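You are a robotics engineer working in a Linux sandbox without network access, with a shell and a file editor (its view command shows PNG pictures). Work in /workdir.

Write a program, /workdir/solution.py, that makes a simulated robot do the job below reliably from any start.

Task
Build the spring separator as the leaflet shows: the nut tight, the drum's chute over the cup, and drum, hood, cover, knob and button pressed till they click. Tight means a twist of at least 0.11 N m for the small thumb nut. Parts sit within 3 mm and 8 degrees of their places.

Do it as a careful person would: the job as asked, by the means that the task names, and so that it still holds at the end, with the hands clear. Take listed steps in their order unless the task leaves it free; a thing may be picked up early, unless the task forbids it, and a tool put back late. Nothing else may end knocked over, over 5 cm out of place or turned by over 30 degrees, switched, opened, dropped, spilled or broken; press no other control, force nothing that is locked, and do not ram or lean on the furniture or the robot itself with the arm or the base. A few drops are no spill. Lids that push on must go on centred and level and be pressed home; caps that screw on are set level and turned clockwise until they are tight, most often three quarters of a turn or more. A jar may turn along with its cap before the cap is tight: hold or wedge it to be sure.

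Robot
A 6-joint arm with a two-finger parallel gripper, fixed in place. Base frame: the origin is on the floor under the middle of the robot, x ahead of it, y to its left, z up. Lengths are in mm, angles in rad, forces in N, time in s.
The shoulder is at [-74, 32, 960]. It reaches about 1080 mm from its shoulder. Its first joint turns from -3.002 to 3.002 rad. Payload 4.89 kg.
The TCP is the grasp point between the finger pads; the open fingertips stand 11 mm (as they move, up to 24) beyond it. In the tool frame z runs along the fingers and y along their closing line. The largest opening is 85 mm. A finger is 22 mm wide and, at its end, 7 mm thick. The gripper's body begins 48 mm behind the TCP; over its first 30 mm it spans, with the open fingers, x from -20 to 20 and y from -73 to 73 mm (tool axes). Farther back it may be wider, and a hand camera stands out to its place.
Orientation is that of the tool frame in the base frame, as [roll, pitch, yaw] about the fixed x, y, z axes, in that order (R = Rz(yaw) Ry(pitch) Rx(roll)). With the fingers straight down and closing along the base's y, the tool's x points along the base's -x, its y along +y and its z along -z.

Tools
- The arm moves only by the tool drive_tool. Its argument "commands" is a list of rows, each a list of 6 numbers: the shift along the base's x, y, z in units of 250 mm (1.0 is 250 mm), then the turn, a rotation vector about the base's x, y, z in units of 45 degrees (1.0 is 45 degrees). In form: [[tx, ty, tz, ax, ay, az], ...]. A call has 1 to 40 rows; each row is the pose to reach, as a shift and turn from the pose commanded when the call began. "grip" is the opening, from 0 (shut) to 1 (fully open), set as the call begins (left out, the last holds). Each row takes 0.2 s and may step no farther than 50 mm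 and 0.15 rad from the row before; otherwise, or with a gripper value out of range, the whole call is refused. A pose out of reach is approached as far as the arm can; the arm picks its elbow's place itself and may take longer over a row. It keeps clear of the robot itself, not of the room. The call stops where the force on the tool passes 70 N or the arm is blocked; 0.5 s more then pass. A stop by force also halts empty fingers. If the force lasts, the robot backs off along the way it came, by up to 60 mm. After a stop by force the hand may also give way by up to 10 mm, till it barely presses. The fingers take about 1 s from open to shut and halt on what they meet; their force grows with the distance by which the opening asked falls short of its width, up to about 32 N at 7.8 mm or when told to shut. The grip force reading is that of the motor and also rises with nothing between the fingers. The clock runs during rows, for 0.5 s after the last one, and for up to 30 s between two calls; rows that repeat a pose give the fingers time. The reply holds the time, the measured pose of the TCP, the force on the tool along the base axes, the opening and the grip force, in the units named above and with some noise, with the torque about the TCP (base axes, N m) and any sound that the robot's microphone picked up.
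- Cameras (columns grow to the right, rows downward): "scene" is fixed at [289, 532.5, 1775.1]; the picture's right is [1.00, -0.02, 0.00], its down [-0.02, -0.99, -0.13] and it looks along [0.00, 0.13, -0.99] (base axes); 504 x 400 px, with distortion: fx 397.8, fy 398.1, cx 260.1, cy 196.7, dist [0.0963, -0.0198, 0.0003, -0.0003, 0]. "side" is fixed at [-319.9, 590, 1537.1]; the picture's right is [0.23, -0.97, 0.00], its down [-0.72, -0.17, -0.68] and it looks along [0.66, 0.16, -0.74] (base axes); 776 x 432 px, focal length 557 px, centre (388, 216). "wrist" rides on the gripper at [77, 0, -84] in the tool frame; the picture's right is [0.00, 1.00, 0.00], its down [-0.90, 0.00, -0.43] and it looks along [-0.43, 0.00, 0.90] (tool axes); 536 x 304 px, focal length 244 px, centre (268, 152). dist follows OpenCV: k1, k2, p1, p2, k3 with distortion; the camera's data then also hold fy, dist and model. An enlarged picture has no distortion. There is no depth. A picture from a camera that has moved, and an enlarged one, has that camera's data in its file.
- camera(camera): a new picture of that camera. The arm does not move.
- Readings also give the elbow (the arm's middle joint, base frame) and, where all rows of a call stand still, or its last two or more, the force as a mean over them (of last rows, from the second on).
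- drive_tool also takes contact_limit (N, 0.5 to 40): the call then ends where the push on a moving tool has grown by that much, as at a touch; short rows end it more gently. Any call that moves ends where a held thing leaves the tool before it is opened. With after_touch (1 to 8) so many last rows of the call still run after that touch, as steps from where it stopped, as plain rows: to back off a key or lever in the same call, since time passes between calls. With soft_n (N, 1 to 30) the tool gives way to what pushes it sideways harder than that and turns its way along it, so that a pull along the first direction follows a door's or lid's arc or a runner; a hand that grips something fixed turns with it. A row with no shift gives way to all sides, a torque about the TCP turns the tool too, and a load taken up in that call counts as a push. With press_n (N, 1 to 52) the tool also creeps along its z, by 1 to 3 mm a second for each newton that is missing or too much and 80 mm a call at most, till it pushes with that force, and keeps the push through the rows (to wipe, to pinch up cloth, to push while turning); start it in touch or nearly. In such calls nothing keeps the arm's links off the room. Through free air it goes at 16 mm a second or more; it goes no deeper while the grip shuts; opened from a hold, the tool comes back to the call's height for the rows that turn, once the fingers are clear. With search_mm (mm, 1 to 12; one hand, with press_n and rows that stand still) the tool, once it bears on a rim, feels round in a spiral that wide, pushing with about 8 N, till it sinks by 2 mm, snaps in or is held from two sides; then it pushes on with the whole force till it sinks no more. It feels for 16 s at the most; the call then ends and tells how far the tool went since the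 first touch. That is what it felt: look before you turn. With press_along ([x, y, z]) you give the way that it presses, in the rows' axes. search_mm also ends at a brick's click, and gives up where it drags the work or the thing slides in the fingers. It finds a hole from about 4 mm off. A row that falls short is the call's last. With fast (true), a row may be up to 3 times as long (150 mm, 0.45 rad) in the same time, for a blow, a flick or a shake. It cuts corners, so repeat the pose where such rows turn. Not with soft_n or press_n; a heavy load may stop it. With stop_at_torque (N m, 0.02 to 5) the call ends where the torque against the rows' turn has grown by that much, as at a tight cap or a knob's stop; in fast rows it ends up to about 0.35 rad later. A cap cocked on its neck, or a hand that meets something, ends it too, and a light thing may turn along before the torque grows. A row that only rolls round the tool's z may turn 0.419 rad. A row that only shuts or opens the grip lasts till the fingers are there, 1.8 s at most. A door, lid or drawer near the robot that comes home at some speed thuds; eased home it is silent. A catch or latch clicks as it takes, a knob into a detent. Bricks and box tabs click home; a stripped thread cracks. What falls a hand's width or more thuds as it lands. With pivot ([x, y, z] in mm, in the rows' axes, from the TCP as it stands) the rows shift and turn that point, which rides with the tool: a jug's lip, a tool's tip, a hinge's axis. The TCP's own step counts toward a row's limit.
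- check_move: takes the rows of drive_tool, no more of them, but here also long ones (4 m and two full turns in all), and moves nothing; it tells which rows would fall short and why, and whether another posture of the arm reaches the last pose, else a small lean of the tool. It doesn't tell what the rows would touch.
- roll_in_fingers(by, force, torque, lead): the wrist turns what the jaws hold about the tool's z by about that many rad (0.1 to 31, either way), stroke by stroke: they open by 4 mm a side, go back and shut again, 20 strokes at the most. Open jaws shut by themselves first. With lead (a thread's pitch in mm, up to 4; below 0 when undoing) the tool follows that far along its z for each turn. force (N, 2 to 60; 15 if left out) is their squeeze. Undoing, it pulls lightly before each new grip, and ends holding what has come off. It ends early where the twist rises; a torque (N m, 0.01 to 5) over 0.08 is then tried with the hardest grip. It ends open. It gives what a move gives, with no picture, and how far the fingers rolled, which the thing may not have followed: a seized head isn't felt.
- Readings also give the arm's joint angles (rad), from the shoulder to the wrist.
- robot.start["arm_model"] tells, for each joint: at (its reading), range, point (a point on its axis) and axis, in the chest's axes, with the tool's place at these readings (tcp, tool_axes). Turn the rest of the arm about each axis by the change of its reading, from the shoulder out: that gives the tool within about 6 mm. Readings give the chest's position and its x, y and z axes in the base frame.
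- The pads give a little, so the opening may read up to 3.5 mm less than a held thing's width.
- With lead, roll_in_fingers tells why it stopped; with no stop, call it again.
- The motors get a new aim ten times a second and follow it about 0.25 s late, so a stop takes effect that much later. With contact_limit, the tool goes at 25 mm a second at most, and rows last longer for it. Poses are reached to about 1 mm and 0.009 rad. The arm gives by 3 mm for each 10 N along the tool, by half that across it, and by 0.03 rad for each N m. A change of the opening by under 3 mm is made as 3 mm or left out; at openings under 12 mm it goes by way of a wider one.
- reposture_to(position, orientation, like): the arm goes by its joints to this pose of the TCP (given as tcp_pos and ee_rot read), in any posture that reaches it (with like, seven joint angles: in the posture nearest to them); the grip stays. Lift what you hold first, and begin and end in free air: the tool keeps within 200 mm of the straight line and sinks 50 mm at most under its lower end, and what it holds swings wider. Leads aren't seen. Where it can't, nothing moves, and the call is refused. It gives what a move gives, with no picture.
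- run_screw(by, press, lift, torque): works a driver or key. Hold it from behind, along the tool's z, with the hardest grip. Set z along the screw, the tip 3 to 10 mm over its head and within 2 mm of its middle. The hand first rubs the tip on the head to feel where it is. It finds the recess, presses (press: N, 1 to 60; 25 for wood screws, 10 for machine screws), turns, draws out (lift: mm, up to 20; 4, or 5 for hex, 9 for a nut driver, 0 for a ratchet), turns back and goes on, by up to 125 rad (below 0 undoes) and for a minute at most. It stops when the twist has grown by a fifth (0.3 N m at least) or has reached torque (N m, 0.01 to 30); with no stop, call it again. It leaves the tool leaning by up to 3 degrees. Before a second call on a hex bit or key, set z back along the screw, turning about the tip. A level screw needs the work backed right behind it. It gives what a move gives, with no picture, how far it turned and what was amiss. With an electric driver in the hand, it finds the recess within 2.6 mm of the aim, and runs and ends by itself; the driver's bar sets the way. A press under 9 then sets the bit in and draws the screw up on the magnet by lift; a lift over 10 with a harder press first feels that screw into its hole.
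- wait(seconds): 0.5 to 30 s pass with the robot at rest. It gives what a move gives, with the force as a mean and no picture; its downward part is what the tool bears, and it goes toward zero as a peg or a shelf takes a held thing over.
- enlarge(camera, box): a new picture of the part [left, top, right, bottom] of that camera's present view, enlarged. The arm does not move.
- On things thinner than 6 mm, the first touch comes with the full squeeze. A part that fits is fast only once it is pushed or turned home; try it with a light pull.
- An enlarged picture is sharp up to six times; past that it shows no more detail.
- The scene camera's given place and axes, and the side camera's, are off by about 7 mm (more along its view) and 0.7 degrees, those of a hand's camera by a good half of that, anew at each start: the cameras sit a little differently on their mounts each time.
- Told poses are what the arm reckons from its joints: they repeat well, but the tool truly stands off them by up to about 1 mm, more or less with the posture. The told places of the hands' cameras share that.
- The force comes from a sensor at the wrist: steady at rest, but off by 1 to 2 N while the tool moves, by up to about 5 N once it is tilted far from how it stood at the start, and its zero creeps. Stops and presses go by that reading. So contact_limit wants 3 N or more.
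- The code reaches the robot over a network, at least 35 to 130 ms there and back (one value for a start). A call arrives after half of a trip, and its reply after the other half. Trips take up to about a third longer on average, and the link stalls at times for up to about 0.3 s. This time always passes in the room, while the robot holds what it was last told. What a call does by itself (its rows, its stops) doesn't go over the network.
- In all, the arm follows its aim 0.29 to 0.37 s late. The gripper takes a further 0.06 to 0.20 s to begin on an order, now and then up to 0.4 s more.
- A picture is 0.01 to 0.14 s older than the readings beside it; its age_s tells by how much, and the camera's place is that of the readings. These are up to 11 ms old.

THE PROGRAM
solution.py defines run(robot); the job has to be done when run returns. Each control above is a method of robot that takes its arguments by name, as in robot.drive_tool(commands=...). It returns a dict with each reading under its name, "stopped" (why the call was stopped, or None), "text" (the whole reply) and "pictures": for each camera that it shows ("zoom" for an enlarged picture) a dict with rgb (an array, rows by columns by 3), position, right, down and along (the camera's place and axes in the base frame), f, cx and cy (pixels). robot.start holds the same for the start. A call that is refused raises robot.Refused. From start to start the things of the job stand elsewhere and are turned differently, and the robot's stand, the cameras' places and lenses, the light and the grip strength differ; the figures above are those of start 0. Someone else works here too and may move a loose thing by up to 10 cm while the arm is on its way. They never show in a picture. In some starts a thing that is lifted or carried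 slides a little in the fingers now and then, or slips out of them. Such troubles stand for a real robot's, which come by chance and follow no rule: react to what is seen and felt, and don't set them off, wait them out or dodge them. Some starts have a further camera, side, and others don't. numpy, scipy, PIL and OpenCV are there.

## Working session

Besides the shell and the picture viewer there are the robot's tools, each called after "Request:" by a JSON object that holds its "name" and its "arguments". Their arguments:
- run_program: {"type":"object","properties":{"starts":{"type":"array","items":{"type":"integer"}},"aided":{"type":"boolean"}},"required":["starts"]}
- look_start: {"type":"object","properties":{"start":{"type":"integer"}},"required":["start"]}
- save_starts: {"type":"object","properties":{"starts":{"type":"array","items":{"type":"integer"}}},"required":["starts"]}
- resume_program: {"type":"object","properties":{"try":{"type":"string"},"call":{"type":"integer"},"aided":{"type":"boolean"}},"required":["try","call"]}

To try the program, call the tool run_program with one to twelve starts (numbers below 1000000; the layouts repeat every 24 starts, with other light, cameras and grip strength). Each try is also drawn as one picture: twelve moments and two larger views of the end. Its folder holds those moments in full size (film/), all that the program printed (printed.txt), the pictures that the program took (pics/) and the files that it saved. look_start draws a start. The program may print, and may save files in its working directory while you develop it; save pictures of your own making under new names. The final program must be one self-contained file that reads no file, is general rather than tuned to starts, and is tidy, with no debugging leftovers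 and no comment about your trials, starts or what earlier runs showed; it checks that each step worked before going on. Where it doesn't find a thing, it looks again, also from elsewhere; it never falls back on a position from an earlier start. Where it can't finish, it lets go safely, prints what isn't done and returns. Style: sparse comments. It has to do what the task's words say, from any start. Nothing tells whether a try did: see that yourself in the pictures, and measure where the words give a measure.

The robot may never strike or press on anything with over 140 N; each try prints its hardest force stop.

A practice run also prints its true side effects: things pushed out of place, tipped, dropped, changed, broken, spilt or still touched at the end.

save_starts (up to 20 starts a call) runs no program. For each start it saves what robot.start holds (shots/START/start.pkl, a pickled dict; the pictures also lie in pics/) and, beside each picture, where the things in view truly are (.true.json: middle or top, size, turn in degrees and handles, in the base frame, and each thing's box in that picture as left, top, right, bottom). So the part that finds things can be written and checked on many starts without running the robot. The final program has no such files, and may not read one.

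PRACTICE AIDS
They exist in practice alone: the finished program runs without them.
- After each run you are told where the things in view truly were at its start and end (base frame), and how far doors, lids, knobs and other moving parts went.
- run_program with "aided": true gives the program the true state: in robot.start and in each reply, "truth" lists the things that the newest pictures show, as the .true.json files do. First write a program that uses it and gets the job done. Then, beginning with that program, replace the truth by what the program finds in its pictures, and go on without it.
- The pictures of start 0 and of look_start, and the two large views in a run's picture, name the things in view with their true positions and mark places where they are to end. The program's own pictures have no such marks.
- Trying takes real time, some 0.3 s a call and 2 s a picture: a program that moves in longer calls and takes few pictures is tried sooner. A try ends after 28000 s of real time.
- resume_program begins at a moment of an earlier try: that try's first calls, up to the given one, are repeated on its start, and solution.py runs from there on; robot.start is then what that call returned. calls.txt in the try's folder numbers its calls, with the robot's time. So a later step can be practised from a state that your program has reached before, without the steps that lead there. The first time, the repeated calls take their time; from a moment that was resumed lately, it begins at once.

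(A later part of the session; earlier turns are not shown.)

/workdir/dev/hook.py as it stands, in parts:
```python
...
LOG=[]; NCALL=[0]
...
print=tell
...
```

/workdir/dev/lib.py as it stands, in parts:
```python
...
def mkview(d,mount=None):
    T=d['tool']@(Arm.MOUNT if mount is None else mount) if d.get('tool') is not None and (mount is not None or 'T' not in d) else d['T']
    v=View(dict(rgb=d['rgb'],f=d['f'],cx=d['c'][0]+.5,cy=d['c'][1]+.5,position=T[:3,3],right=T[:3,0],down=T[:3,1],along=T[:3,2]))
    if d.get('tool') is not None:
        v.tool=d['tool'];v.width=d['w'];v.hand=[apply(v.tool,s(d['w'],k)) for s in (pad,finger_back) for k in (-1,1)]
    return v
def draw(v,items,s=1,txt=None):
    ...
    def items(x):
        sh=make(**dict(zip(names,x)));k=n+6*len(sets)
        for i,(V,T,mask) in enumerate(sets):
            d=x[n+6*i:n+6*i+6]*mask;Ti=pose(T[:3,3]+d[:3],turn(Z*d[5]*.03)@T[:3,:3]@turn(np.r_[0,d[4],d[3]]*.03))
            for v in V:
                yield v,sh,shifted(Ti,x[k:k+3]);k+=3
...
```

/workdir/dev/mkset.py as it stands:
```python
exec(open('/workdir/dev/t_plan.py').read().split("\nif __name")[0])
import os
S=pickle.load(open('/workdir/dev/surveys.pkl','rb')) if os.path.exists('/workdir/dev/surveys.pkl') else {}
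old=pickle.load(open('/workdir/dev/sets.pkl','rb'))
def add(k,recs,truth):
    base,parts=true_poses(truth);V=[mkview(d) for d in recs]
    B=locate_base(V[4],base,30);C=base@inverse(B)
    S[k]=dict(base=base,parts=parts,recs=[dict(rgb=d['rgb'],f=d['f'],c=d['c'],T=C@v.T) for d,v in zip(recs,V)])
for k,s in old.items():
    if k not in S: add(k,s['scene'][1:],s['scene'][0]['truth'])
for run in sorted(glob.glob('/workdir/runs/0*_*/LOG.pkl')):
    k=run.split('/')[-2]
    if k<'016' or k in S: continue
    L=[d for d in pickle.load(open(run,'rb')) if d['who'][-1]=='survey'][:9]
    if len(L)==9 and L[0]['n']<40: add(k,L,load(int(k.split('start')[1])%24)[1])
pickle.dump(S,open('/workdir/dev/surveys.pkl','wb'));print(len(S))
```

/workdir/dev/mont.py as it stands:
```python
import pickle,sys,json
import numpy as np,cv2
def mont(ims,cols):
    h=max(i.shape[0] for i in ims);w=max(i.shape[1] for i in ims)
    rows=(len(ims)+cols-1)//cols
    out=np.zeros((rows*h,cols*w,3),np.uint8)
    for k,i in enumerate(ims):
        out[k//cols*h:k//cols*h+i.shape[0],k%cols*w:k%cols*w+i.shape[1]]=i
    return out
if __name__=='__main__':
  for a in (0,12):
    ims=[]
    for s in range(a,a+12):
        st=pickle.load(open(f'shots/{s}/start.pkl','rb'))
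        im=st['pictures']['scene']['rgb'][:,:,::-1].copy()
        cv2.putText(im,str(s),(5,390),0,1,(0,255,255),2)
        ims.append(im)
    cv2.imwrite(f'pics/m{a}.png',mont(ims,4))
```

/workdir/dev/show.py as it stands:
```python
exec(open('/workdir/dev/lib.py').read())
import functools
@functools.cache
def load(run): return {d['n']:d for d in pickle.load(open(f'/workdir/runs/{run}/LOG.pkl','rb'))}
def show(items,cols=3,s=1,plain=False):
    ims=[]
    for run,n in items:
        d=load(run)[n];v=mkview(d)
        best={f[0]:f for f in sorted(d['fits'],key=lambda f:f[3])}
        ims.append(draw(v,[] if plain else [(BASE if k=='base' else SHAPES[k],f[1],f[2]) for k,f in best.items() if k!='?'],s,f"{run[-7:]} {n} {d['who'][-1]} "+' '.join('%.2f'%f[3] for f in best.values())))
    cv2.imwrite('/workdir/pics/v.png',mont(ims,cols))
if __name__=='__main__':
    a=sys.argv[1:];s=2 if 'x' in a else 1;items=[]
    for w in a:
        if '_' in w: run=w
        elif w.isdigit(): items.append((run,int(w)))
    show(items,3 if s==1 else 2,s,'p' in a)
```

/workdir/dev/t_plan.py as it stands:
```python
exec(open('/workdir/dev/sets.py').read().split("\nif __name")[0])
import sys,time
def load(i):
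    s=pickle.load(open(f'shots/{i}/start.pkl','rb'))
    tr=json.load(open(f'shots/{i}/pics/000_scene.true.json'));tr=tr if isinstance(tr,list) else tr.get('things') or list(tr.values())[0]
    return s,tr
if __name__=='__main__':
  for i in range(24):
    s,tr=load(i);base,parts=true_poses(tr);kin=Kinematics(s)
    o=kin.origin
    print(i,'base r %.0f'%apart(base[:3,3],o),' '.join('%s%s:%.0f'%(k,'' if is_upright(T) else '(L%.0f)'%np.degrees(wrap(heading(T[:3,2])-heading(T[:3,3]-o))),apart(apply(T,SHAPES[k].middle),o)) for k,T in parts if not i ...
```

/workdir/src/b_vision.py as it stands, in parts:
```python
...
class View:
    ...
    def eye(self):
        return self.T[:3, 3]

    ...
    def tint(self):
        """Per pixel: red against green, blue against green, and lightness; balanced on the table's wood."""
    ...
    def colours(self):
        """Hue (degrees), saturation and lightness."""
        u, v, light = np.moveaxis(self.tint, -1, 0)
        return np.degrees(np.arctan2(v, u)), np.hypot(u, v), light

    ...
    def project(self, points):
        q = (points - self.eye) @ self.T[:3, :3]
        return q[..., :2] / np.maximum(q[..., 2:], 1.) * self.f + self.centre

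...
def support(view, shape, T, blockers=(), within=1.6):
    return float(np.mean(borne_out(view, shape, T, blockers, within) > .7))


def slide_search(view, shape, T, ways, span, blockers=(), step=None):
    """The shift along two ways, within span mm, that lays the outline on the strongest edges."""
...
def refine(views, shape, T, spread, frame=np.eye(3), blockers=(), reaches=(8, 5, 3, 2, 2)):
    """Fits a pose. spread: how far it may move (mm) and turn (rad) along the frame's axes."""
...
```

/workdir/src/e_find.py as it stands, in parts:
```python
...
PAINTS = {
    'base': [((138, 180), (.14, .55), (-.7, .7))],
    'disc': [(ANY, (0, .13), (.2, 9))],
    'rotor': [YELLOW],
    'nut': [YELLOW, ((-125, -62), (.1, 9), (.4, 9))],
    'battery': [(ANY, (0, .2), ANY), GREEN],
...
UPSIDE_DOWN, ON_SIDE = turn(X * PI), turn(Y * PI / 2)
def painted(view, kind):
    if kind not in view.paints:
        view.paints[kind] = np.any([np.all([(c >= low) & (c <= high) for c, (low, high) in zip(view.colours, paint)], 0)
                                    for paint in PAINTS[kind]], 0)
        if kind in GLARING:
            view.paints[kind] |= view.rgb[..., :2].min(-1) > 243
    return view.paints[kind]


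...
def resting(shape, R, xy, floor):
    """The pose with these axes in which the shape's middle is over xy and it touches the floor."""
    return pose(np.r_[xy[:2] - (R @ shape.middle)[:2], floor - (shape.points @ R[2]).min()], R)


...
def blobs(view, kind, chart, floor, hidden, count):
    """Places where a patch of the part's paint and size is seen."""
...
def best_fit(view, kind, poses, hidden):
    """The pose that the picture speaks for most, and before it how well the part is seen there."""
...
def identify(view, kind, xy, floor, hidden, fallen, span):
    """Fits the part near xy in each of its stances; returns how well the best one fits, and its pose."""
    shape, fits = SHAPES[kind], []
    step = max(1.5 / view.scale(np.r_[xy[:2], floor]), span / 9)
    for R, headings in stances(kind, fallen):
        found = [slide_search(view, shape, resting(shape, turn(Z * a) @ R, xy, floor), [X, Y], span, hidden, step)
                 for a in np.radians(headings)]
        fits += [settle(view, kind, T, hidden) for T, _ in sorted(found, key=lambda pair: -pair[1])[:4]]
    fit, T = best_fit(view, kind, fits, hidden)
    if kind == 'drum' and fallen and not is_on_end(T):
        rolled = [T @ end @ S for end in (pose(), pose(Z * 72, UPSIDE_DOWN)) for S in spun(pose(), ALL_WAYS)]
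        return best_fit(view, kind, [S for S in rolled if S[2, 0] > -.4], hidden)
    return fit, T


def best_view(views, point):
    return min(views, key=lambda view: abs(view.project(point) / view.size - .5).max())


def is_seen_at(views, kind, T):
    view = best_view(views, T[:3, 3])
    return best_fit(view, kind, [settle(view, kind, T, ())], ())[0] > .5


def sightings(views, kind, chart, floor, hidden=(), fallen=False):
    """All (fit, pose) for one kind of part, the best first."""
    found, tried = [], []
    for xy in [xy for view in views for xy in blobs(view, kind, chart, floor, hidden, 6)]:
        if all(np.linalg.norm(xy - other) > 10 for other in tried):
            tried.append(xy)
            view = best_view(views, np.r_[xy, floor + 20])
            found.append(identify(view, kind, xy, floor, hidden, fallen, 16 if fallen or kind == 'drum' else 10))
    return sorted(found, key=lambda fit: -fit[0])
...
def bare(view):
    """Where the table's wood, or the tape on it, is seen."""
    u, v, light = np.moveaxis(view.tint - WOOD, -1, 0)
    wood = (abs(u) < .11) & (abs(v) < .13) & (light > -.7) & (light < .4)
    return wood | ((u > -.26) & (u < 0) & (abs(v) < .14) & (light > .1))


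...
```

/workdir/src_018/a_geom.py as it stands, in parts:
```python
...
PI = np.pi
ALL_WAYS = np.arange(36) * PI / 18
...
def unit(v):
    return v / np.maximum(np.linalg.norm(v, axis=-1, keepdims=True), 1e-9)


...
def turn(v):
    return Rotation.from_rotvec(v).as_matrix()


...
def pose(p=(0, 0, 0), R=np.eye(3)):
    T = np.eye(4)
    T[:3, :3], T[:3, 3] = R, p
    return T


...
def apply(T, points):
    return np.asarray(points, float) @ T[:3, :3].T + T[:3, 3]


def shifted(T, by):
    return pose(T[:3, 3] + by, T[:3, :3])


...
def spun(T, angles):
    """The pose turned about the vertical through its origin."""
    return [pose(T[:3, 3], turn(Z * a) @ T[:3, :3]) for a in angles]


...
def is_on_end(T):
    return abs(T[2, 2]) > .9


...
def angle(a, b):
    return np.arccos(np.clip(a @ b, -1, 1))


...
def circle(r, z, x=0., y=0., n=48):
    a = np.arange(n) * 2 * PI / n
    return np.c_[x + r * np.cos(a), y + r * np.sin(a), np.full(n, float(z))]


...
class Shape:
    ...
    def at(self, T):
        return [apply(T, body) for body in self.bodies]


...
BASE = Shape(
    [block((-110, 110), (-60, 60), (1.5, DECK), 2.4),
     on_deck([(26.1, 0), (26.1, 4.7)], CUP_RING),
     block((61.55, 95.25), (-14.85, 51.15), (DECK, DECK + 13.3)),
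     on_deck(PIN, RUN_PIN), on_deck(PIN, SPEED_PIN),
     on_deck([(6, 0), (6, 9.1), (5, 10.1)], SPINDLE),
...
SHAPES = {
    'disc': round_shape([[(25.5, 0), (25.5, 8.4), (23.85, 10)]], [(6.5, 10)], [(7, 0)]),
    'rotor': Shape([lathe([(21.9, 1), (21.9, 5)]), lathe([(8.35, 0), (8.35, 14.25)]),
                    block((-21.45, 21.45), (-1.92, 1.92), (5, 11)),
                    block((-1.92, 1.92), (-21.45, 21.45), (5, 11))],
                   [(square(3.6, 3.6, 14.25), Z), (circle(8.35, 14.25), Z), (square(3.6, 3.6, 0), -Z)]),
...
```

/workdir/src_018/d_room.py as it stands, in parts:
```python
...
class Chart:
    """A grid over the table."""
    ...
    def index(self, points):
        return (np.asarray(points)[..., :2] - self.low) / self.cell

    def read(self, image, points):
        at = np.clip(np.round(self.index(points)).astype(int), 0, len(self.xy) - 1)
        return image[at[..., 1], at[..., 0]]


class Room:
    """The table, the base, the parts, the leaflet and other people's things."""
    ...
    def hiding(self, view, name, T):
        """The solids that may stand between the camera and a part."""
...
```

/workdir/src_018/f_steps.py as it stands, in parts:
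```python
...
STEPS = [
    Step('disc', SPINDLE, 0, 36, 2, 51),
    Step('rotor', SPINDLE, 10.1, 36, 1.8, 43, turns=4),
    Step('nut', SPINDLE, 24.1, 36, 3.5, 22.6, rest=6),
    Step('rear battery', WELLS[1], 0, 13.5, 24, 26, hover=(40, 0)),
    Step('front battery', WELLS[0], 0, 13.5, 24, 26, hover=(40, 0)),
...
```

View /workdir/pics/v.png

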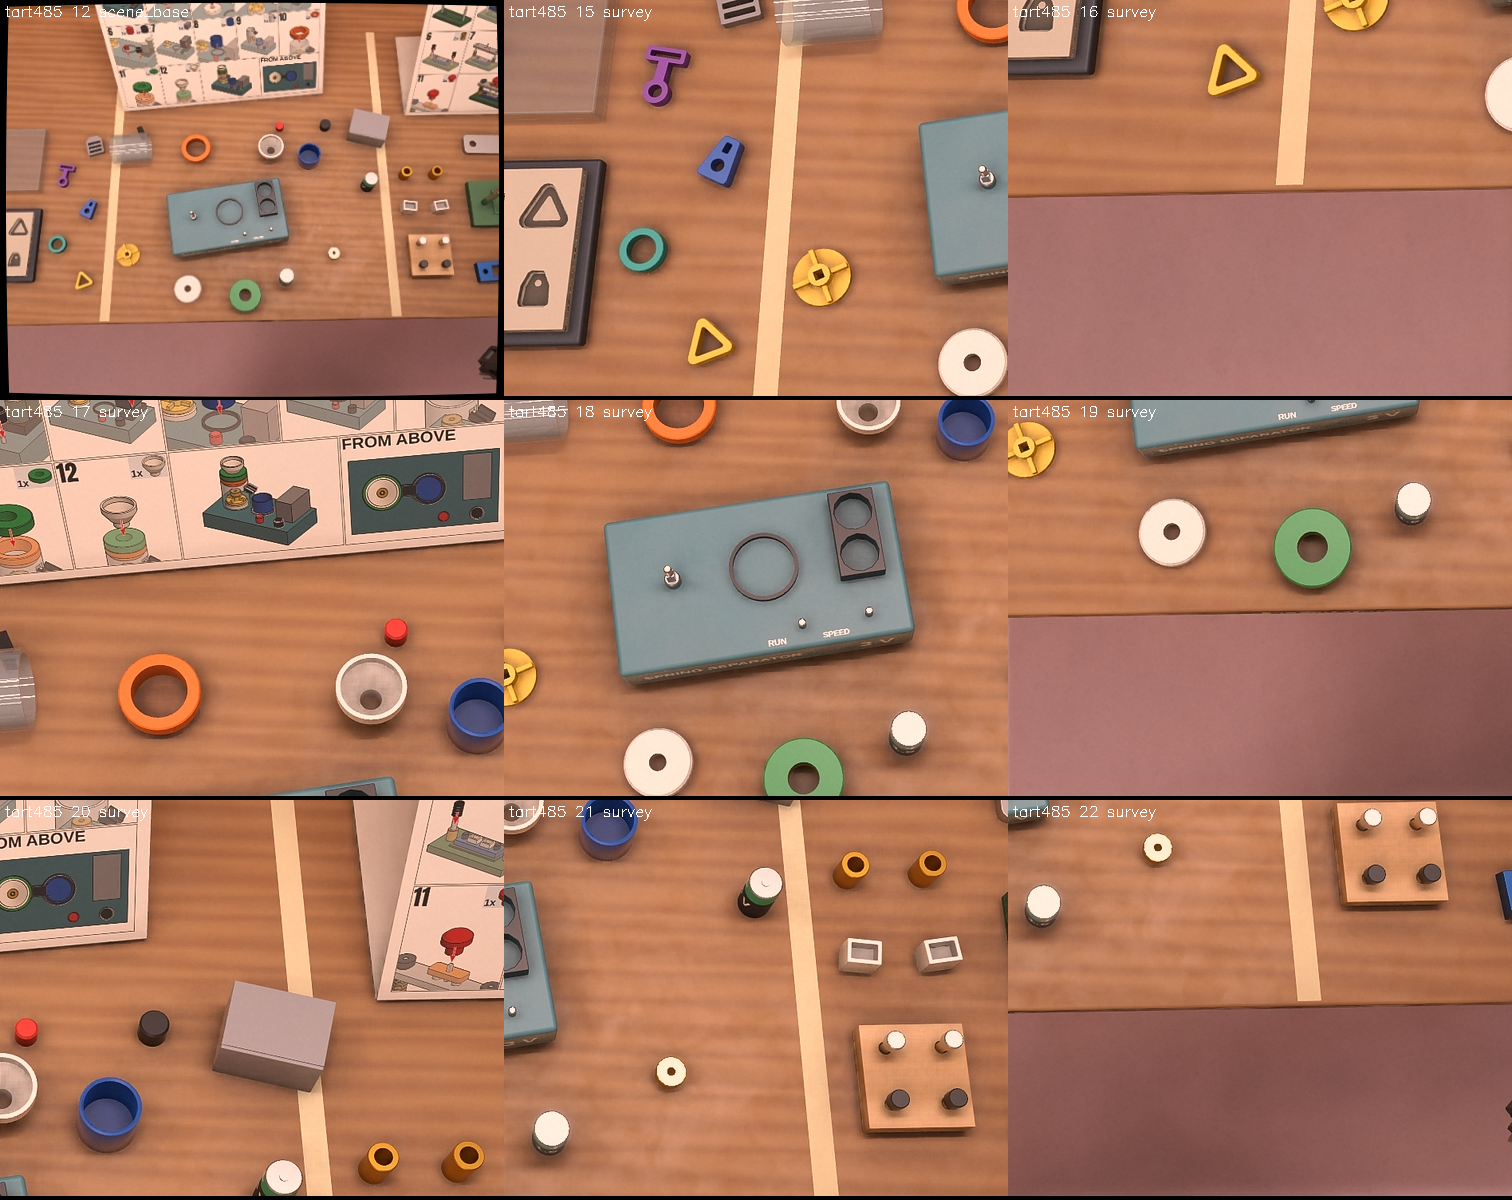

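```bash
cd /workdir && python dev/mkset.py && cat > /tmp/t1.py <<'E'
exec(open('/workdir/dev/lib.py').read())
S=pickle.load(open('/workdir/dev/surveys.pkl','rb'))
s=S['019_start485'];V=[mkview(d) for d in s['recs']];base=s['base']
T=next(T for n,T in s['parts'] if n=='nut');m=apply(T,SHAPES['nut'].middle)
ch=Chart(base[:3,3],450,2.5)
for v in V:
    print([np.round(b) for b in blobs(v,'nut',ch,739.5,BASE.at(base),6)])
v=best_view(V,m);u=v.project(m+[5,0,7]).astype(int);print(m,v.rgb[u[1],u[0]],[c[u[1],u[0]] for c in v.colours])
print(identify(v,'nut',m[:2],739.5,(),False,10)[0])
cv2.imwrite('/workdir/pics/v.png',np.vstack([np.hstack([np.uint8(painted(v,'nut'))*255 for v in V[i:i+3]]) for i in (0,3,6)])[::2,::2])
E
python /tmp/t1.py; cat dev/lib.py | head -20
```

```text
55
[array([614., 728.])]
[array([224., 530.]), array([394., 698.]), array([242., 546.]), array([334., 638.]), array([364., 668.]), array([304., 608.])]
[array([294., 546.]), array([199., 503.]), array([264., 570.]), array([232., 536.]), array([249., 553.]), array([214., 520.])]
[array([719., 783.]), array([702., 698.])]
[array([309., 546.]), array([319., 566.])]
[array([294., 548.]), array([312., 563.])]
[array([804., 278.]), array([846., 236.]), array([759., 303.]), array([874., 413.]), array([932., 468.]), array([796., 338.])]
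[array([804., 278.]), array([846., 236.]), array([596., 140.]), array([794., 336.]), array([616., 160.]), array([732., 273.])]
[array([669., 213.]), array([596., 143.]), array([614., 158.]), array([652., 198.]), array([634., 180.])]
[577.  275.  746.5] [255 239 208] [np.float32(-157.76318), np.float32(0.12018776), np.float32(0.5980973)]
0.12392426850258176
import pickle,sys,glob,json
sys.path.insert(0,'/workdir/dev')
from mont import mont
for _f in sorted(glob.glob('/workdir/src/*.py')): exec(compile(open(_f).read(),_f,'exec'))
np.set_printoptions(precision=2,suppress=True,linewidth=200)
def mkview(d,mount=None):
    T=d['tool']@(Arm.MOUNT if mount is None else mount) if d.get('tool') is not None and (mount is not None or 'T' not in d) else d['T']
    v=View(dict(rgb=d['rgb'],f=d['f'],cx=d['c'][0]+.5,cy=d['c'][1]+.5,position=T[:3,3],right=T[:3,0],down=T[:3,1],along=T[:3,2]))
    if d.get('tool') is not None:
        v.tool=d['tool'];v.width=d['w'];v.hand=[apply(v.tool,s(d['w'],k)) for s in (pad,finger_back) for k in (-1,1)]
    return v
def draw(v,items,s=1,txt=None):
    im=cv2.resize(v.rgb[:,:,::-1],None,fx=s,fy=s,interpolation=cv2.INTER_CUBIC)
    for it in items:
        p,n=outline(v,*it)
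        if len(p)==0: continue
        o,f=find_edges(v,p,n,4)
        for u,a,b in zip(v.project(p),o,f):
            x,y=int((u[0]+.5)*s),int((u[1]+.5)*s)
            im[y:y+1+(s>1),x:x+1+(s>1)]=(0,255,255) if b>.7 and abs(a)<1.5 else (255,0,255)
```

```bash
cd /workdir && awk '/^DROP.*hopper/{f=1} f' runs/019_start486/log.txt | grep -v "look_around hopper" | head -36 | sed 's/F \[.*\] w / w /' | cut -c1-170; python dev/show.py 019_start486 485 488 019_start481 63 130 019_start482 70 81 019_start488 83 91 019_start484 464 541; grep -A14 "^DROP 55" runs/019_start481/log.txt | cut -c1-120;  grep "^  @" runs/019_start484/log.txt | grep "@46[0-9]\|@54[01]" | cut -c1-120 | head
```

```text
DROP 476 hopper 4/11 [-74. 127. 166.]
  #477 wait t=810 0 {'seconds': 1.0} [654.4, 584.1, 951.0]  w 0.0 29.9
TROUBLE 477 hopper the hopper slipped in the fingers
  #478 drive t=811 2 {} [654.6, 584.0, 978.9]  w 0.0 29.6
  #479 drive t=813 7 {'grip': 1.0} [665.1, 594.4, 969.0]  w 84.7 0.1
look_around True cpu 6.7
next_move ('hopper', False, 6.6, 50, 'lean', 55, 62, 'q6', array([0.95, 0.39]), array([564.57, 292.58])) cpu 0.9
  #484 drive t=824 12 {'grip': 1.0} [516.7, 721.1, 842.0]  w 84.7 0.0
  @485 inspect hopper fit 0.62 [586.87 709.5  775.83] yaw 0.0 tilt 180.0
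  @485 inspect hopper fit 0.62 [586.98 709.49 775.77] yaw 0.0 tilt 180.0
  @485 inspect hopper support 0.82 [586.98 709.49 775.77] yaw 0.0 tilt 180.0
next_move ('hopper', False, 6.7, 50, 'lean', 55, 62, 'q6', array([-0.07,  0.39]), array([564.57, 292.58])) cpu 1.0
  #486 drive t=829 13 {'grip': 0.76} [552.8, 668.4, 817.8]  w 64.9 0.1
  #487 drive t=830 3 {} [552.6, 668.2, 802.8]  w 64.9 0.0
  @488 inspect hopper fit 0.70 [586.34 711.73 776.26] yaw 50.0 tilt 180.0
  @488 inspect hopper support 0.91 [586.34 711.73 776.26] yaw 50.0 tilt 180.0
  #489 drive t=833 7 {'contact_limit': 7} [574.6, 698.3, 777.5]  w 64.9 0.0
  #490 drive t=835 1 {'grip': 0.0} [574.6, 698.2, 777.3]  w 0.0 1.1 stopped in row 1: the held thing left the tool; the commanded pose is now the measured one
  #491 drive t=837 1 {'grip': 0.76} [574.6, 698.2, 777.4]  w 65.3 0.2
  #492 drive t=838 3 {} [552.7, 668.1, 802.7]  w 65.3 0.0
TROUBLE 492 hopper the fingers missed
  #493 drive t=840 4 {} [552.4, 668.1, 872.1]  w 65.3 0.2
next_move ('hopper', False, 7.0, 50, 'lean', 55, 62, 'q6', array([0.95, 0.39]), array([564.57, 292.58])) cpu 0.9
  #494 drive t=844 10 {'grip': 1.0} [519.5, 723.3, 842.5]  w 85.3 0.0
  @495 inspect hopper fit 0.57 [600.51 726.7  775.84] yaw 0.0 tilt 180.0
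  @495 inspect hopper fit 0.57 [600.51 726.7  775.84] yaw 0.0 tilt 180.0
  @495 inspect hopper support 0.82 [600.51 726.7  775.84] yaw 0.0 tilt 180.0
next_move ('hopper', False, 6.8, 50, 'lean', 55, 62, 'q6', array([0.51, 0.39]), array([564.57, 292.58])) cpu 0.9
  #496 drive t=847 5 {'grip': 0.76} [547.4, 717.4, 817.8]  w 65.3 0.1
  #497 drive t=848 3 {} [547.6, 717.5, 802.7]  w 65.3 0.1
  @498 inspect hopper fit 0.46 [600.75 727.42 776.08] yaw 10.0 tilt 180.0
  @498 inspect hopper support 0.86 [600.75 727.42 776.08] yaw 10.0 tilt 180.0
  #499 drive t=851 7 {'contact_limit': 7} [583.6, 724.6, 777.2]  w 65.3 0.0
  #500 drive t=853 1 {'grip': 0.0} [582.5, 724.7, 783.6]  w 18.7 42.3
  #501 drive t=855 1 {'grip': 0.77} [582.4, 724.7, 783.3]  w 65.3 0.0
  #502 drive t=856 3 {} [548.5, 716.9, 796.6]  w 65.3 0.1
DROP 55 rotor 12/15 [-77.   7. 108.]
  #56 wait t=108 0 {'seconds': 1.0} [253.3, 824.3, 872.3] F [-0.4, -0.2, 0.1] M [0.04, -0.07, 0.0] w 0.0 34.9
TROUBLE 56 rotor the rotor slipped in the fingers
  #57 drive t=110 4 {} [253.3, 824.5, 942.5] F [-0.3, -0.4, 0.0] M [0.05, -0.04, 0.0] w 0.0 35.3
  #58 drive t=112 3 {'grip': 1.0} [271.7, 834.0, 899.8] F [-0.3, 0.0, 0.2] M [0.01, -0.05, 0.02] w 85.2 0.8
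  @59 check_base base support 0.89 [327.87 805.16 738.17] yaw -8.5 tilt 0.0
  @60 check_base rotor fit 0.01 [267.56 819.27 791.51] yaw -8.0 tilt 0.0
look_at_home False cpu 1.1
  #61 drive t=114 3 {'grip': 1.0} [257.0, 839.0, 968.2] F [-0.1, -0.1, -0.2] M [0.0, -0.03, 0.01] w 84.7 0.0
  @64 look_around rotor fit 0.67 [224.83 842.52 737.78] yaw 80.1 tilt 0.0
  @65 look_around rotor fit 0.56 [230.03 833.84 779.44] yaw -2.6 tilt 0.0
  @65 look_around rotor fit 0.57 [230.05 833.94 779.44] yaw -2.6 tilt 0.0
look_around False cpu 0.9
  #66 drive t=120 16 {} [-70.0, 452.1, 1037.8] F [-0.4, 0.3, -0.1] M [-0.05, -0.07, 0.0] w 84.7 0.1
  @68 scene_base base support 0.94 [327.89 805.67 736.92] yaw -8.6 tilt 0.0
  @462 check_base base support 0.95 [205.26 744.89 739.6 ] yaw -0.2 tilt 0.0
  @463 check_base ring fit 0.28 [143.19 749.86 848.07] yaw -0.2 tilt 0.0
  @468 look_around ring fit 0.10 [128.05 847.08 757.3 ] yaw 0.0 tilt 180.0
  @541 inspect ring fit 0.00 [119.7  827.12 739.03] yaw 0.0 tilt 0.0
  @541 inspect ring fit 0.00 [119.7  827.12 739.03] yaw 0.0 tilt 0.0Traceback (most recent call last):
  File "/workdir/dev/show.py", line 17, in <module>
    show(items,3 if s==1 else 2,s,'p' in a)
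    ~~~~^^^^^^^^^^^^^^^^^^^^^^^^^^^^^^^^^^^
  File "/workdir/dev/show.py", line 8, in show
    d=load(run)[n];v=mkview(d)
      ~~~~~~~~~^^^
KeyError: 130
```

```bash
cd /workdir && python dev/show.py 019_start486 485 488 019_start481 65 019_start482 70 019_start488 83 019_start484 463
```

```text
(no output)
```

View /workdir/pics/v.png

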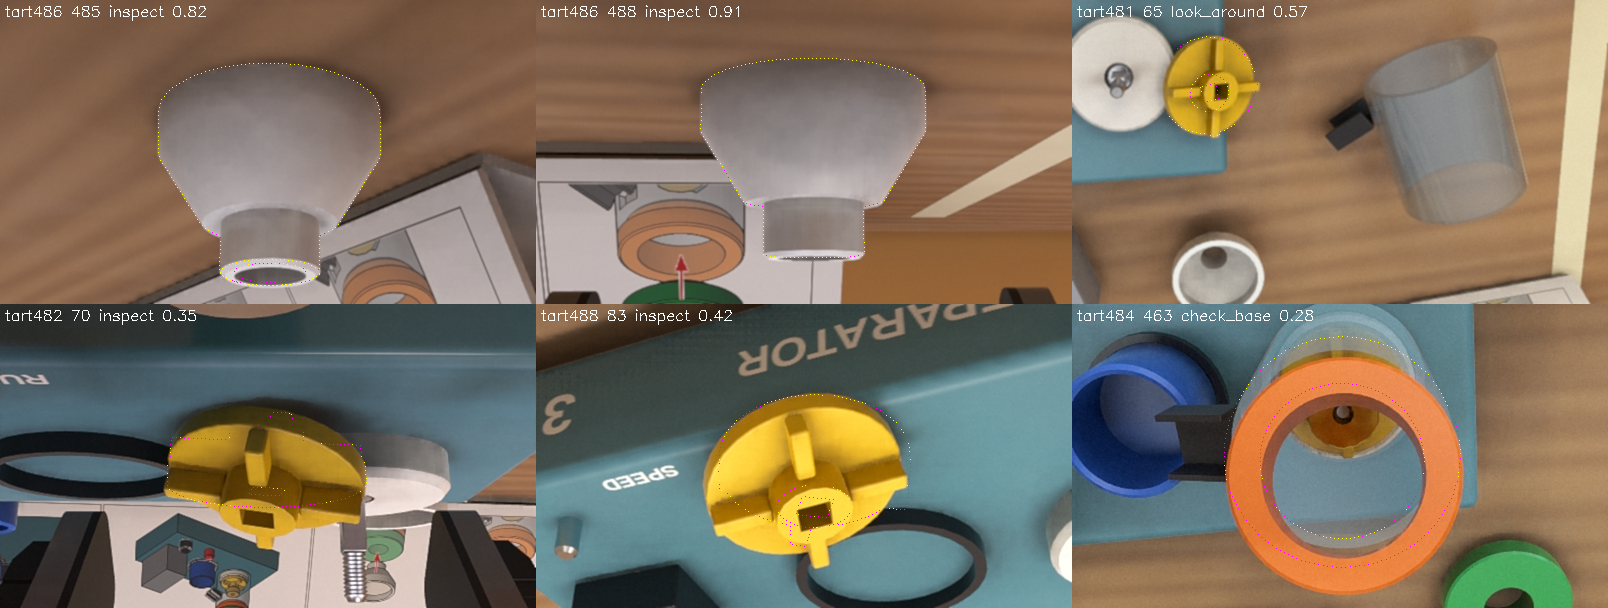

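```bash
cd /workdir && python - <<'E'
def sub(f,a,b):
    s=open(f).read();assert s.count(a)==1,(f,a,s.count(a));open(f,'w').write(s.replace(a,b))
sub('src/e_find.py',"view.paints[kind] |= view.rgb[..., :2].min(-1) > 243","view.paints[kind] |= (view.rgb.max(-1) > 248) & (view.rgb[..., 1] > 228)")
E
cat > /tmp/t2.py <<'E'
exec(open('/workdir/dev/lib.py').read())
S=pickle.load(open('/workdir/dev/surveys.pkl','rb'))
for k,s in S.items():
    V=[mkview(d) for d in s['recs']];T=next(T for n,T in s['parts'] if n=='nut');m=apply(T,[7,0,14]);v=best_view(V,m)
    u=v.project(apply(T,circle(7,14))).astype(int);c=np.median(v.rgb[u[:,1],u[:,0]],0)
    if c.max()>245:
        h,sa,l=[np.median(x[u[:,1],u[:,0]]) for x in v.colours]
        tape=np.concatenate([w.rgb[bare(w)&(w.colours[2]>.3)] for w in V[:3]])
        print(k[-8:],c,'%.0f %.2f %.2f'%(h,sa,l),'tape',np.median(tape,0) if len(tape) else None,'%.2f'%np.median(np.concatenate([w.colours[2][bare(w)&(w.colours[2]>.3)] for w in V[:3]])),'%.2f'%painted(v,'nut')[u[:,1],u[:,0]].mean())
E
python /tmp/t2.py
```

```text
3_start2 [254.5 226.  112. ] -85 0.66 0.31 tape [253. 231. 198.] 0.44 1.00
3_start9 [253.  239.5 133.5] -85 0.62 0.42 tape [232. 221. 200.] 0.46 1.00
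4_start1 [255. 249. 119.] -92 0.73 0.35 tape [245. 216. 184.] 0.45 1.00
_start13 [255. 255. 156.] -89 0.50 0.49 tape [229. 215. 181.] 0.44 1.00
_start16 [255. 244. 149.] -89 0.47 0.54 tape [227. 203. 165.] 0.42 1.00
4_start3 [255. 254. 218.] -86 0.15 0.46 tape [255. 243. 202.] 0.43 1.00
4_start6 [255.  255.  226.5] -80 0.15 0.56 tape [228. 215. 184.] 0.45 1.00
4_start7 [255.  228.   94.5] -87 0.81 0.42 tape [246. 218. 174.] 0.47 1.00
_start16 [255.  248.  169.5] -91 0.36 0.52 tape [244. 221. 182.] 0.42 1.00
_start21 [246.5 217.  100. ] -84 0.71 0.58 tape [192. 170. 137.] 0.47 1.00
6_start7 [255. 244. 112.] -91 0.72 0.43 tape [254. 232. 186.] 0.45 1.00
start121 [255. 255. 190.] -109 0.16 0.54 tape [236. 208. 155.] 0.46 1.00
start123 [255. 255. 159.] -89 0.51 0.52 tape [233. 220. 190.] 0.49 1.00
start124 [254.5 255.  228. ] -167 0.09 0.64 tape [242. 205. 154.] 0.47 1.00
start130 [255. 255. 180.] -88 0.32 0.66 tape [197. 186. 154.] 0.44 1.00
start132 [248.  215.5  99. ] -84 0.70 0.47 tape [212. 185. 145.] 0.49 1.00
start141 [254. 222.  93.] -82 0.83 0.39 tape [227. 209. 173.] 0.49 1.00
start247 [247. 213.  97.] -83 0.77 0.54 tape [213. 186. 152.] 0.48 1.00
start248 [254. 236. 124.] -87 0.52 0.51 tape [226. 201. 151.] 0.47 1.00
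start258 [255. 255. 177.] -94 0.33 0.73 tape [198. 183. 149.] 0.50 1.00
start263 [254.  195.5  73. ] -80 0.87 0.29 tape [255. 234. 191.] 0.44 1.00
start483 [247. 253. 209.] -95 0.21 0.61 tape [228. 214. 180.] 0.45 1.00
start484 [254.  254.  172.5] -91 0.31 0.54 tape [240. 223. 178.] 0.46 1.00
start485 [255.  239.5 209. ] -160 0.12 0.60 tape [255. 206. 156.] 0.44 1.00
start488 [255. 255. 214.] -128 0.12 0.44 tape [255. 240. 183.] 0.36 1.00
```

```bash
cd /workdir && python - <<'E'
def sub(f,a,b):
    s=open(f).read();assert s.count(a)==1,(f,a,s.count(a));open(f,'w').write(s.replace(a,b))
sub('src/e_find.py',"view.paints[kind] |= (view.rgb.max(-1) > 248) & (view.rgb[..., 1] > 228)","clipped = view.rgb > 243\n            view.paints[kind] |= clipped[..., 0] & (clipped[..., 1] | (view.tint[..., 2] > .52))")
E
time python dev/t_find.py nut disc battery hopper button knob ring hood cup rotor
```

```text
nut low 0.63:133 0.67:16 0.68:19 0.69:483 | margin 0.69/0.87bat:13 0.67/0.80bat:16 0.63/0.72bat:133 0.70/0.77bat:126 | stance []
disc low 0.77:9 0.77:123 0.78:21 0.78:16 | margin 0.78/0.85hop:21 0.81/0.87hop:258 0.77/0.79hop:9 0.87/0.88hop:484 | stance []
battery low 0.73:14 0.75:134 0.76:485 0.80:141 | margin 0.75/0.46kno:134 0.89/0.58@292:133 0.86/0.50@301:247 0.83/0.46@306:130 | stance []
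hopper low 0.76:131 0.77:11 0.92:256 0.93:16 | margin 0.77/0.69dis:11 0.76/0.61dis:131 0.99/0.79dis:141 0.97/0.76dis:133 | stance []
button low 0.55:132 0.66:10 0.67:21 0.67:481 | margin 0.55/0.25@410:132 0.66/0.27@423:10 0.69/0.29@361:14 0.72/0.24@425:4 | stance []
knob low 0.61:7 0.65:248 0.67:8 0.67:128 | margin 0.67/0.60hoo:128 0.67/0.60hoo:8 0.69/0.61hoo:18 0.65/0.56hoo:248 | stance []
ring low 0.80:488 0.92:122 0.92:258 0.95:6 | margin 1.00/0.20rin:16 1.00/0.20rin:15 0.99/0.18@270:7 0.98/0.16@265:247 | stance []
hood low 0.63:7 0.65:7 0.72:481 0.72:137 | margin 0.73/0.09@256:256 0.63/-0.01@321:7 0.65/-0.01@320:7 0.77/0.07@273:17 | stance []
cup low 0.79:247 0.85:129 0.88:20 0.89:7 | margin 0.79/0.10@170:247 0.85/0.10@278:129 0.89/0.10@172:7 0.89/0.09@171:7 | stance []
rotor low 0.86:125 0.87:131 0.89:263 0.97:121 | margin 0.87/0.15nut:131 0.89/0.16nut:263 0.86/0.10@284:125 0.99/0.20nut:20 | stance []
real	2m35.411s
user	4m42.015s
sys	0m20.469s
```

```bash
cd /workdir && python - <<'E'
def sub(f,a,b):
    s=open(f).read();assert s.count(a)==1,(f,a,s.count(a));open(f,'w').write(s.replace(a,b))
sub('src/e_find.py','''    fit, T = best_fit(view, kind, fits, hidden)
    if kind == 'drum' and fallen and not is_on_end(T):
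        rolled = [T @ end @ S for end in (pose(), pose(Z * 72, UPSIDE_DOWN)) for S in spun(pose(), ALL_WAYS)]
        return best_fit(view, kind, [S for S in rolled if S[2, 0] > -.4], hidden)
    return fit, T
''','''    fit, T = best_fit(view, kind, fits, hidden)
    return find_chute(view, T, hidden) if kind == 'drum' and fallen and not is_on_end(T) else (fit, T)


def find_chute(view, T, hidden):
    """The best fit of the drum among all that share its tube."""
    rolled = [T @ end @ S for end in (pose(), pose(Z * 72, UPSIDE_DOWN)) for S in spun(pose(), ALL_WAYS)]
    return best_fit(view, 'drum', [S for S in rolled if S[2, 0] > -.4 or abs(S[2, 2]) > .3], hidden)


def tumbled(view, kind, xy, floor, hidden, span):
    """Like identify, for a part that may lean on other things in any way."""
    shape, scale, found = SHAPES[kind], view.scale(np.r_[xy[:2], floor]), []
    spins = np.radians({'rotor': (0, 30, 60), 'cover': range(0, 180, 20)}.get(kind, [0]))
    for k in range(160):
        R = turn(Z * 2.4 * k) @ turn(Y * np.arccos(1 - (k + .5) / 80)) @ turn(-Z * 2.4 * k)
        found += [slide_search(view, shape, resting(shape, R @ turn(Z * a), xy, floor), [X, Y], span, hidden, span / 6)
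                  for a in spins]
    reaches = np.maximum(np.array([4, 3, 2, 1.5, 1, .6, .5]) * scale, 2).round()
    fits = [refine([view], shape, T, [5, 5, 10, .2, .2, .2], blockers=hidden, reaches=reaches)
            for T, _ in sorted(found, key=lambda pair: -pair[1])[:16]]
    fit, T = best_fit(view, kind, fits, hidden)
    return find_chute(view, T, hidden) if kind == 'drum' else (fit, T)
''')
E
cat > /tmp/t3.py <<'E'
exec(open('/workdir/dev/show.py').read().split("if __name")[0])
import time
ims=[]
for run,n,kind,xy,floor,base,built in [('019_start481',65,'rotor',(230,834),780,((327.87,805.16,738.2),-8.5),1),('019_start482',70,'rotor',(508,526),780,((550,513,738.5),-46),1),('019_start488',83,'rotor',(207,639),780,((198,689,738.5),-3),1),('019_start484',463,'ring',(143,750),852,((205.26,744.89,739.6),-.2),10),('019_start486',485,'hopper',(586,709),739,((611,443,739),-47),12),('019_start481',65,'drum',(129,889),739,((327.87,805.16,738.2),-8.5),1)]:
    v=mkview(load(run)[n]);room=Room();room.base=pose(base[0],turn(Z*np.radians(base[1])));room.table=base[0][2];room.built={s.name:s.home for s in STEPS[:built]}
    for off in ((6,-5,0),(-5,3,10),(0,8,-8)):
        t=time.time();p=np.array(xy)+off[:2]
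        hid=room.hiding(v,kind,resting(SHAPES[kind],np.eye(3),p,floor))
        f,T=tumbled(v,kind,p,floor+off[2],hid,16)
        print(run,kind,'%.2f %.2f'%(f,support(v,SHAPES[kind],T,hid)),apply(T,SHAPES[kind].middle),T[:3,2],'%.1fs'%(time.time()-t))
    ims.append(draw(v,[(SHAPES[kind],T,hid)]))
cv2.imwrite('/workdir/pics/v.png',mont(ims,3))
E
python /tmp/t3.py
```

```text
019_start481 rotor 0.92 0.93 [227.69 833.33 790.27] [-0.37  0.06  0.93] 1.1s
019_start481 rotor 0.85 0.85 [231.1  831.62 787.81] [ 0.41 -0.12 -0.9 ] 1.1s
019_start481 rotor 0.88 0.88 [230.86 832.48 784.07] [ 0.39 -0.08 -0.92] 1.1s
019_start482 rotor 0.53 0.62 [513.28 532.38 793.64] [ 0.04 -0.23  0.97] 1.1s
019_start482 rotor 0.30 0.44 [508.07 528.31 797.28] [0.09 0.08 0.99] 1.1s
019_start482 rotor 0.46 0.61 [511.94 530.86 793.75] [0.56 0.18 0.81] 1.1s
019_start488 rotor 0.85 0.85 [206.92 640.38 794.62] [-0.27 -0.06  0.96] 1.0s
019_start488 rotor 0.82 0.83 [206.83 640.17 794.79] [-0.27 -0.06  0.96] 1.0s
019_start488 rotor 0.76 0.78 [209.34 641.33 786.33] [ 0.27  0.07 -0.96] 1.0s
019_start484 ring 0.99 0.99 [142.97 755.59 860.47] [ 0.02 -0.41  0.91] 0.5s
019_start484 ring 0.47 0.49 [141.84 751.85 865.67] [ 0.05 -0.13  0.99] 0.5s
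019_start484 ring 0.99 0.99 [142.97 755.6  860.45] [ 0.02 -0.41  0.91] 0.5s
019_start486 hopper 0.57 0.72 [586.5  709.92 758.14] [ 0.02 -0.02 -1.  ] 0.5s
019_start486 hopper 0.09 0.32 [583.99 712.15 783.03] [ 0.66  0.56 -0.51] 0.5s
019_start486 hopper 0.63 0.83 [587.   709.49 757.46] [-0. -0. -1.] 0.6s
019_start481 drum 0.74 0.77 [117.65 886.85 767.4 ] [ 0.23 -0.97  0.  ] 0.8s
019_start481 drum 0.49 0.54 [122.39 884.45 776.65] [ 0.24 -0.97 -0.  ] 0.7s
019_start481 drum 0.75 0.78 [117.6  886.89 767.29] [ 0.23 -0.97 -0.  ] 0.8s
```

```bash
cd /workdir && cat > dev/mktum.py <<'E'
exec(open('/workdir/dev/lib.py').read())
rng=np.random.default_rng(0);C={}
for f in sorted(glob.glob('/workdir/runs/01[6-8]_*/LOG.pkl')):
    for d in pickle.load(open(f,'rb')):
        if not d['fits'] or d.get('tool') is None: continue
        k,T,hid,s=d['fits'][-1];w=d['who']
        tag='loose' if w[-2:]==['approach','inspect'] else 'home' if w[-2:]==['finish','check_base'] else None
        if tag and k in PAINTS and k!='base' and s>.8: C.setdefault((k,tag),[]).append(dict({a:d[a] for a in ('rgb','f','c','T','tool','w')},P=T,hid=hid,id=f.split('/')[-2]+':%d'%d['n']))
out={k:[v[i] for i in rng.permutation(len(v))[:10]] for k,v in C.items()}
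pickle.dump(out,open('/workdir/dev/tum.pkl','wb'));print({k:len(v) for k,v in out.items()})
E
cat > dev/t_tum.py <<'E'
exec(open('/workdir/dev/lib.py').read())
import time
from multiprocessing import Pool
C=pickle.load(open('/workdir/dev/tum.pkl','rb'))
KINDS=[a for a in sys.argv if a in PAINTS] or list(PAINTS)[1:]
def one(key):
    cv2.setNumThreads(1);kind=key[0];sh=SHAPES[kind];rng=np.random.default_rng(1);ok=[];t=time.time();bad=[]
    for d in C[key]:
        v=mkview(d);P=d['P'];m=apply(P,sh.middle);floor=apply(P,sh.points)[:,2].min()
        dz=rng.uniform(-10,10);p=m+(v.eye-m)*dz/(v.eye[2]-m[2])+np.r_[rng.uniform(-6,6,2),0]
        f,T=tumbled(v,kind,p[:2],floor+dz,d['hid'],16)
        a=np.degrees(angle(T[:3,2],P[:3,2]));e=np.linalg.norm(apply(T,sh.middle)-m)
        ok.append(a<6 and e<3)
        if not ok[-1]: bad.append('%d°/%d/%.2f<%.2f'%(a,e,f,best_fit(v,kind,[P],d['hid'])[0]))
    return '%s %s %d/%d %.1fs '%(*key,sum(ok),len(ok),(time.time()-t)/len(ok))+' '.join(bad[:5]),sum(ok)
with Pool(2) as p: R=p.map(one,[k for k in C if k[0] in KINDS],1)
print('\n'.join(r[0] for r in R if 'v' in sys.argv or r[1]<9));print(sum(r[1] for r in R),'of',10*len(R))
E
python dev/mktum.py >/dev/null && time python dev/t_tum.py
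```

```text
rotor loose 8/10 1.0s 173°/6/0.82<0.97 174°/6/0.85<0.98
rotor home 4/10 1.2s 174°/5/0.70<0.87 179°/8/0.82<0.91 179°/8/0.86<0.91 179°/8/0.81<0.92 168°/13/0.77<0.92
nut loose 6/10 0.4s 18°/3/0.77<0.98 18°/9/0.84<0.85 13°/9/0.93<0.87 18°/8/0.75<0.97
nut home 7/10 0.4s 100°/4/0.32<0.45 136°/5/0.28<0.46 105°/5/0.27<0.47
battery loose 8/10 0.5s 179°/4/0.87<0.83 178°/2/0.81<0.93
button loose 3/10 0.3s 9°/9/0.66<0.88 10°/8/0.64<0.80 61°/9/0.53<0.99 19°/2/0.65<0.95 9°/9/0.64<0.85
button home 4/10 0.3s 152°/0/0.58<0.85 81°/4/0.59<0.83 90°/1/0.63<0.82 90°/1/0.59<0.83 33°/5/0.64<0.82
knob home 8/10 0.3s 8°/2/0.74<0.81 17°/13/0.47<0.73
cover loose 7/10 3.6s 5°/11/0.59<0.82 90°/29/0.71<1.00 175°/7/0.44<0.73
cover home 1/10 3.8s 7°/9/0.61<0.86 84°/24/0.35<0.91 101°/24/0.56<0.93 88°/22/0.62<0.78 10°/5/0.63<0.82
cup loose 8/10 0.3s 10°/2/0.82<1.00 8°/7/0.54<0.99
cup home 5/10 0.5s 6°/6/0.66<1.00 3°/10/0.55<1.00 174°/2/0.74<1.00 5°/9/0.64<0.99 179°/0/0.99<0.99
drum loose 3/10 0.7s 5°/29/0.25<0.75 105°/32/0.37<0.83 7°/3/0.67<0.82 32°/18/0.53<0.80 8°/1/0.53<0.70
drum home 4/10 0.9s 66°/21/0.12<0.81 3°/6/0.44<0.84 58°/24/0.14<0.74 4°/6/0.40<0.76 67°/21/0.15<0.92
ring home 8/10 0.6s 174°/6/0.50<1.00 173°/6/0.51<1.00
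hopper home 7/10 0.7s 44°/9/0.59<0.99 80°/13/0.35<0.96 7°/8/0.49<0.96
knob loose 2/10 0.3s 7°/8/0.62<0.79 5°/4/0.78<0.91 100°/1/0.44<0.74 7°/8/0.59<0.74 79°/1/0.40<0.78
161 of 240
real	1m37.145s
user	3m9.794s
sys	0m0.436s
```

```bash
cd /workdir && python - <<'E'
def sub(f,a,b):
    s=open(f).read();assert s.count(a)==1,(f,a,s.count(a));open(f,'w').write(s.replace(a,b))
s=open('src/e_find.py').read()
a=s.index('def tumbled');b=s.index('def best_view')
s=s[:a]+'''def jolts(view, kind, T):
    """Poses that look much like this one."""
    shape = SHAPES[kind]
    middle = apply(T, shape.middle)
    ray = unit(middle - view.eye)
    across = unit(np.cross(ray, T[:3, 2]))
    turns = [axis * a for axis in (across, np.cross(ray, across)) for a in (-.2, .2)]
    turns += [across * PI, across * (PI - 2 * angle(ray, T[:3, 2])), -across * 2 * angle(ray, T[:3, 2])]
    turns += [T[:3, 2] * a for a in (-.5, .5) if kind == 'rotor']
    turns += [axis * a * PI / 2 for axis in T[:3, :3].T for a in (-1, 1) if kind == 'cover']
    return ([pose(middle, turn(v)) @ pose(-middle) @ T for v in turns]
            + [shifted(T, ray * by) for by in (-14, -6, 6, 14)])


def tumbled(view, kind, xy, floor, hidden, span):
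    """Like identify, for a part that may lean on other things in any way."""
    shape, scale, found = SHAPES[kind], view.scale(np.r_[xy[:2], floor]), []
    reaches = np.maximum(np.array([3, 2, 1.5, 1, .6, .5]) * scale, 2).round()

    def polish(T):
        T = slide_search(view, shape, T, view.T[:3, :2].T, 6, hidden, 1.2)[0]
        T = refine([view], shape, T, [5, 5, 10, .2, .2, .2], blockers=hidden, reaches=reaches)
        return find_chute(view, T, hidden) if kind == 'drum' else best_fit(view, kind, [T], hidden)
    spins = np.radians({'rotor': (0, 30, 60), 'cover': range(0, 180, 30)}.get(kind, [0]))
    for k in range(120):
        R = turn(Z * 2.4 * k) @ turn(Y * np.arccos(1 - (k + .5) / 60)) @ turn(-Z * 2.4 * k)
        found += [slide_search(view, shape, resting(shape, R @ turn(Z * a), xy, floor), [X, Y], span, hidden, span / 6)
                  for a in spins]
    fits = [polish(T) for T, _ in sorted(found, key=lambda pair: -pair[1])[:12]]
    for _ in range(4):
        best = max(fits, key=lambda fit: fit[0])
        fits = [best] + [polish(T) for T in jolts(view, kind, best[1])]
        if max(fit for fit, _ in fits) < best[0] + .01:
            break
    return max(fits, key=lambda fit: fit[0])


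'''+s[b:]
open('src/e_find.py','w').write(s)
E
time python dev/t_tum.py
```

```text
rotor home 4/10 1.6s 179°/8/0.82<0.90 179°/8/0.82<0.91 179°/8/0.80<0.92 179°/8/0.83<0.93 179°/8/0.81<0.92
nut loose 8/10 0.5s 18°/9/0.83<0.85 13°/9/0.94<0.87
nut home 6/10 0.6s 140°/4/0.32<0.45 94°/26/0.34<0.46 84°/23/0.34<0.45 67°/2/0.32<0.47
battery home 5/10 1.0s 178°/2/0.42<0.34 147°/10/0.33<0.35 172°/3/0.46<0.36 170°/8/0.41<0.34 179°/3/0.24<0.23
button home 8/10 0.5s 79°/6/0.62<0.83 168°/4/0.78<0.82
knob home 7/10 0.5s 178°/1/0.82<0.81 178°/0/0.77<0.73 179°/1/0.79<0.79
cover loose 5/10 3.0s 79°/23/0.67<0.82 90°/29/0.71<1.00 159°/4/0.32<0.81 179°/0/0.67<0.99 83°/20/0.50<0.99
cover home 5/10 3.3s 169°/5/0.52<0.86 88°/12/0.64<0.91 39°/9/0.56<0.85 37°/30/0.45<0.82 67°/30/0.51<0.89
cup loose 4/10 0.5s 179°/0/1.00<1.00 179°/0/1.00<1.00 179°/0/0.99<0.99 179°/0/1.00<0.99 179°/0/1.00<1.00
cup home 4/10 0.8s 179°/0/1.00<1.00 178°/0/1.00<1.00 178°/0/1.00<0.99 179°/0/1.00<0.98 179°/0/1.00<0.99
drum home 7/10 9.9s 143°/15/0.43<0.84 7°/3/0.60<0.82 58°/29/0.34<0.92
ring home 8/10 0.7s 111°/45/0.60<1.00 170°/6/0.52<1.00
hopper loose 8/10 1.0s 52°/13/0.77<0.99 54°/14/0.76<1.00
hopper home 8/10 1.0s 58°/13/0.45<0.86 29°/12/0.48<0.96
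knob loose 5/10 0.5s 99°/27/0.64<0.87 99°/2/0.52<0.74 179°/1/0.74<0.74 99°/3/0.53<0.78 158°/10/0.78<0.92
178 of 240
real	3m18.401s
user	6m25.873s
sys	0m0.463s
```

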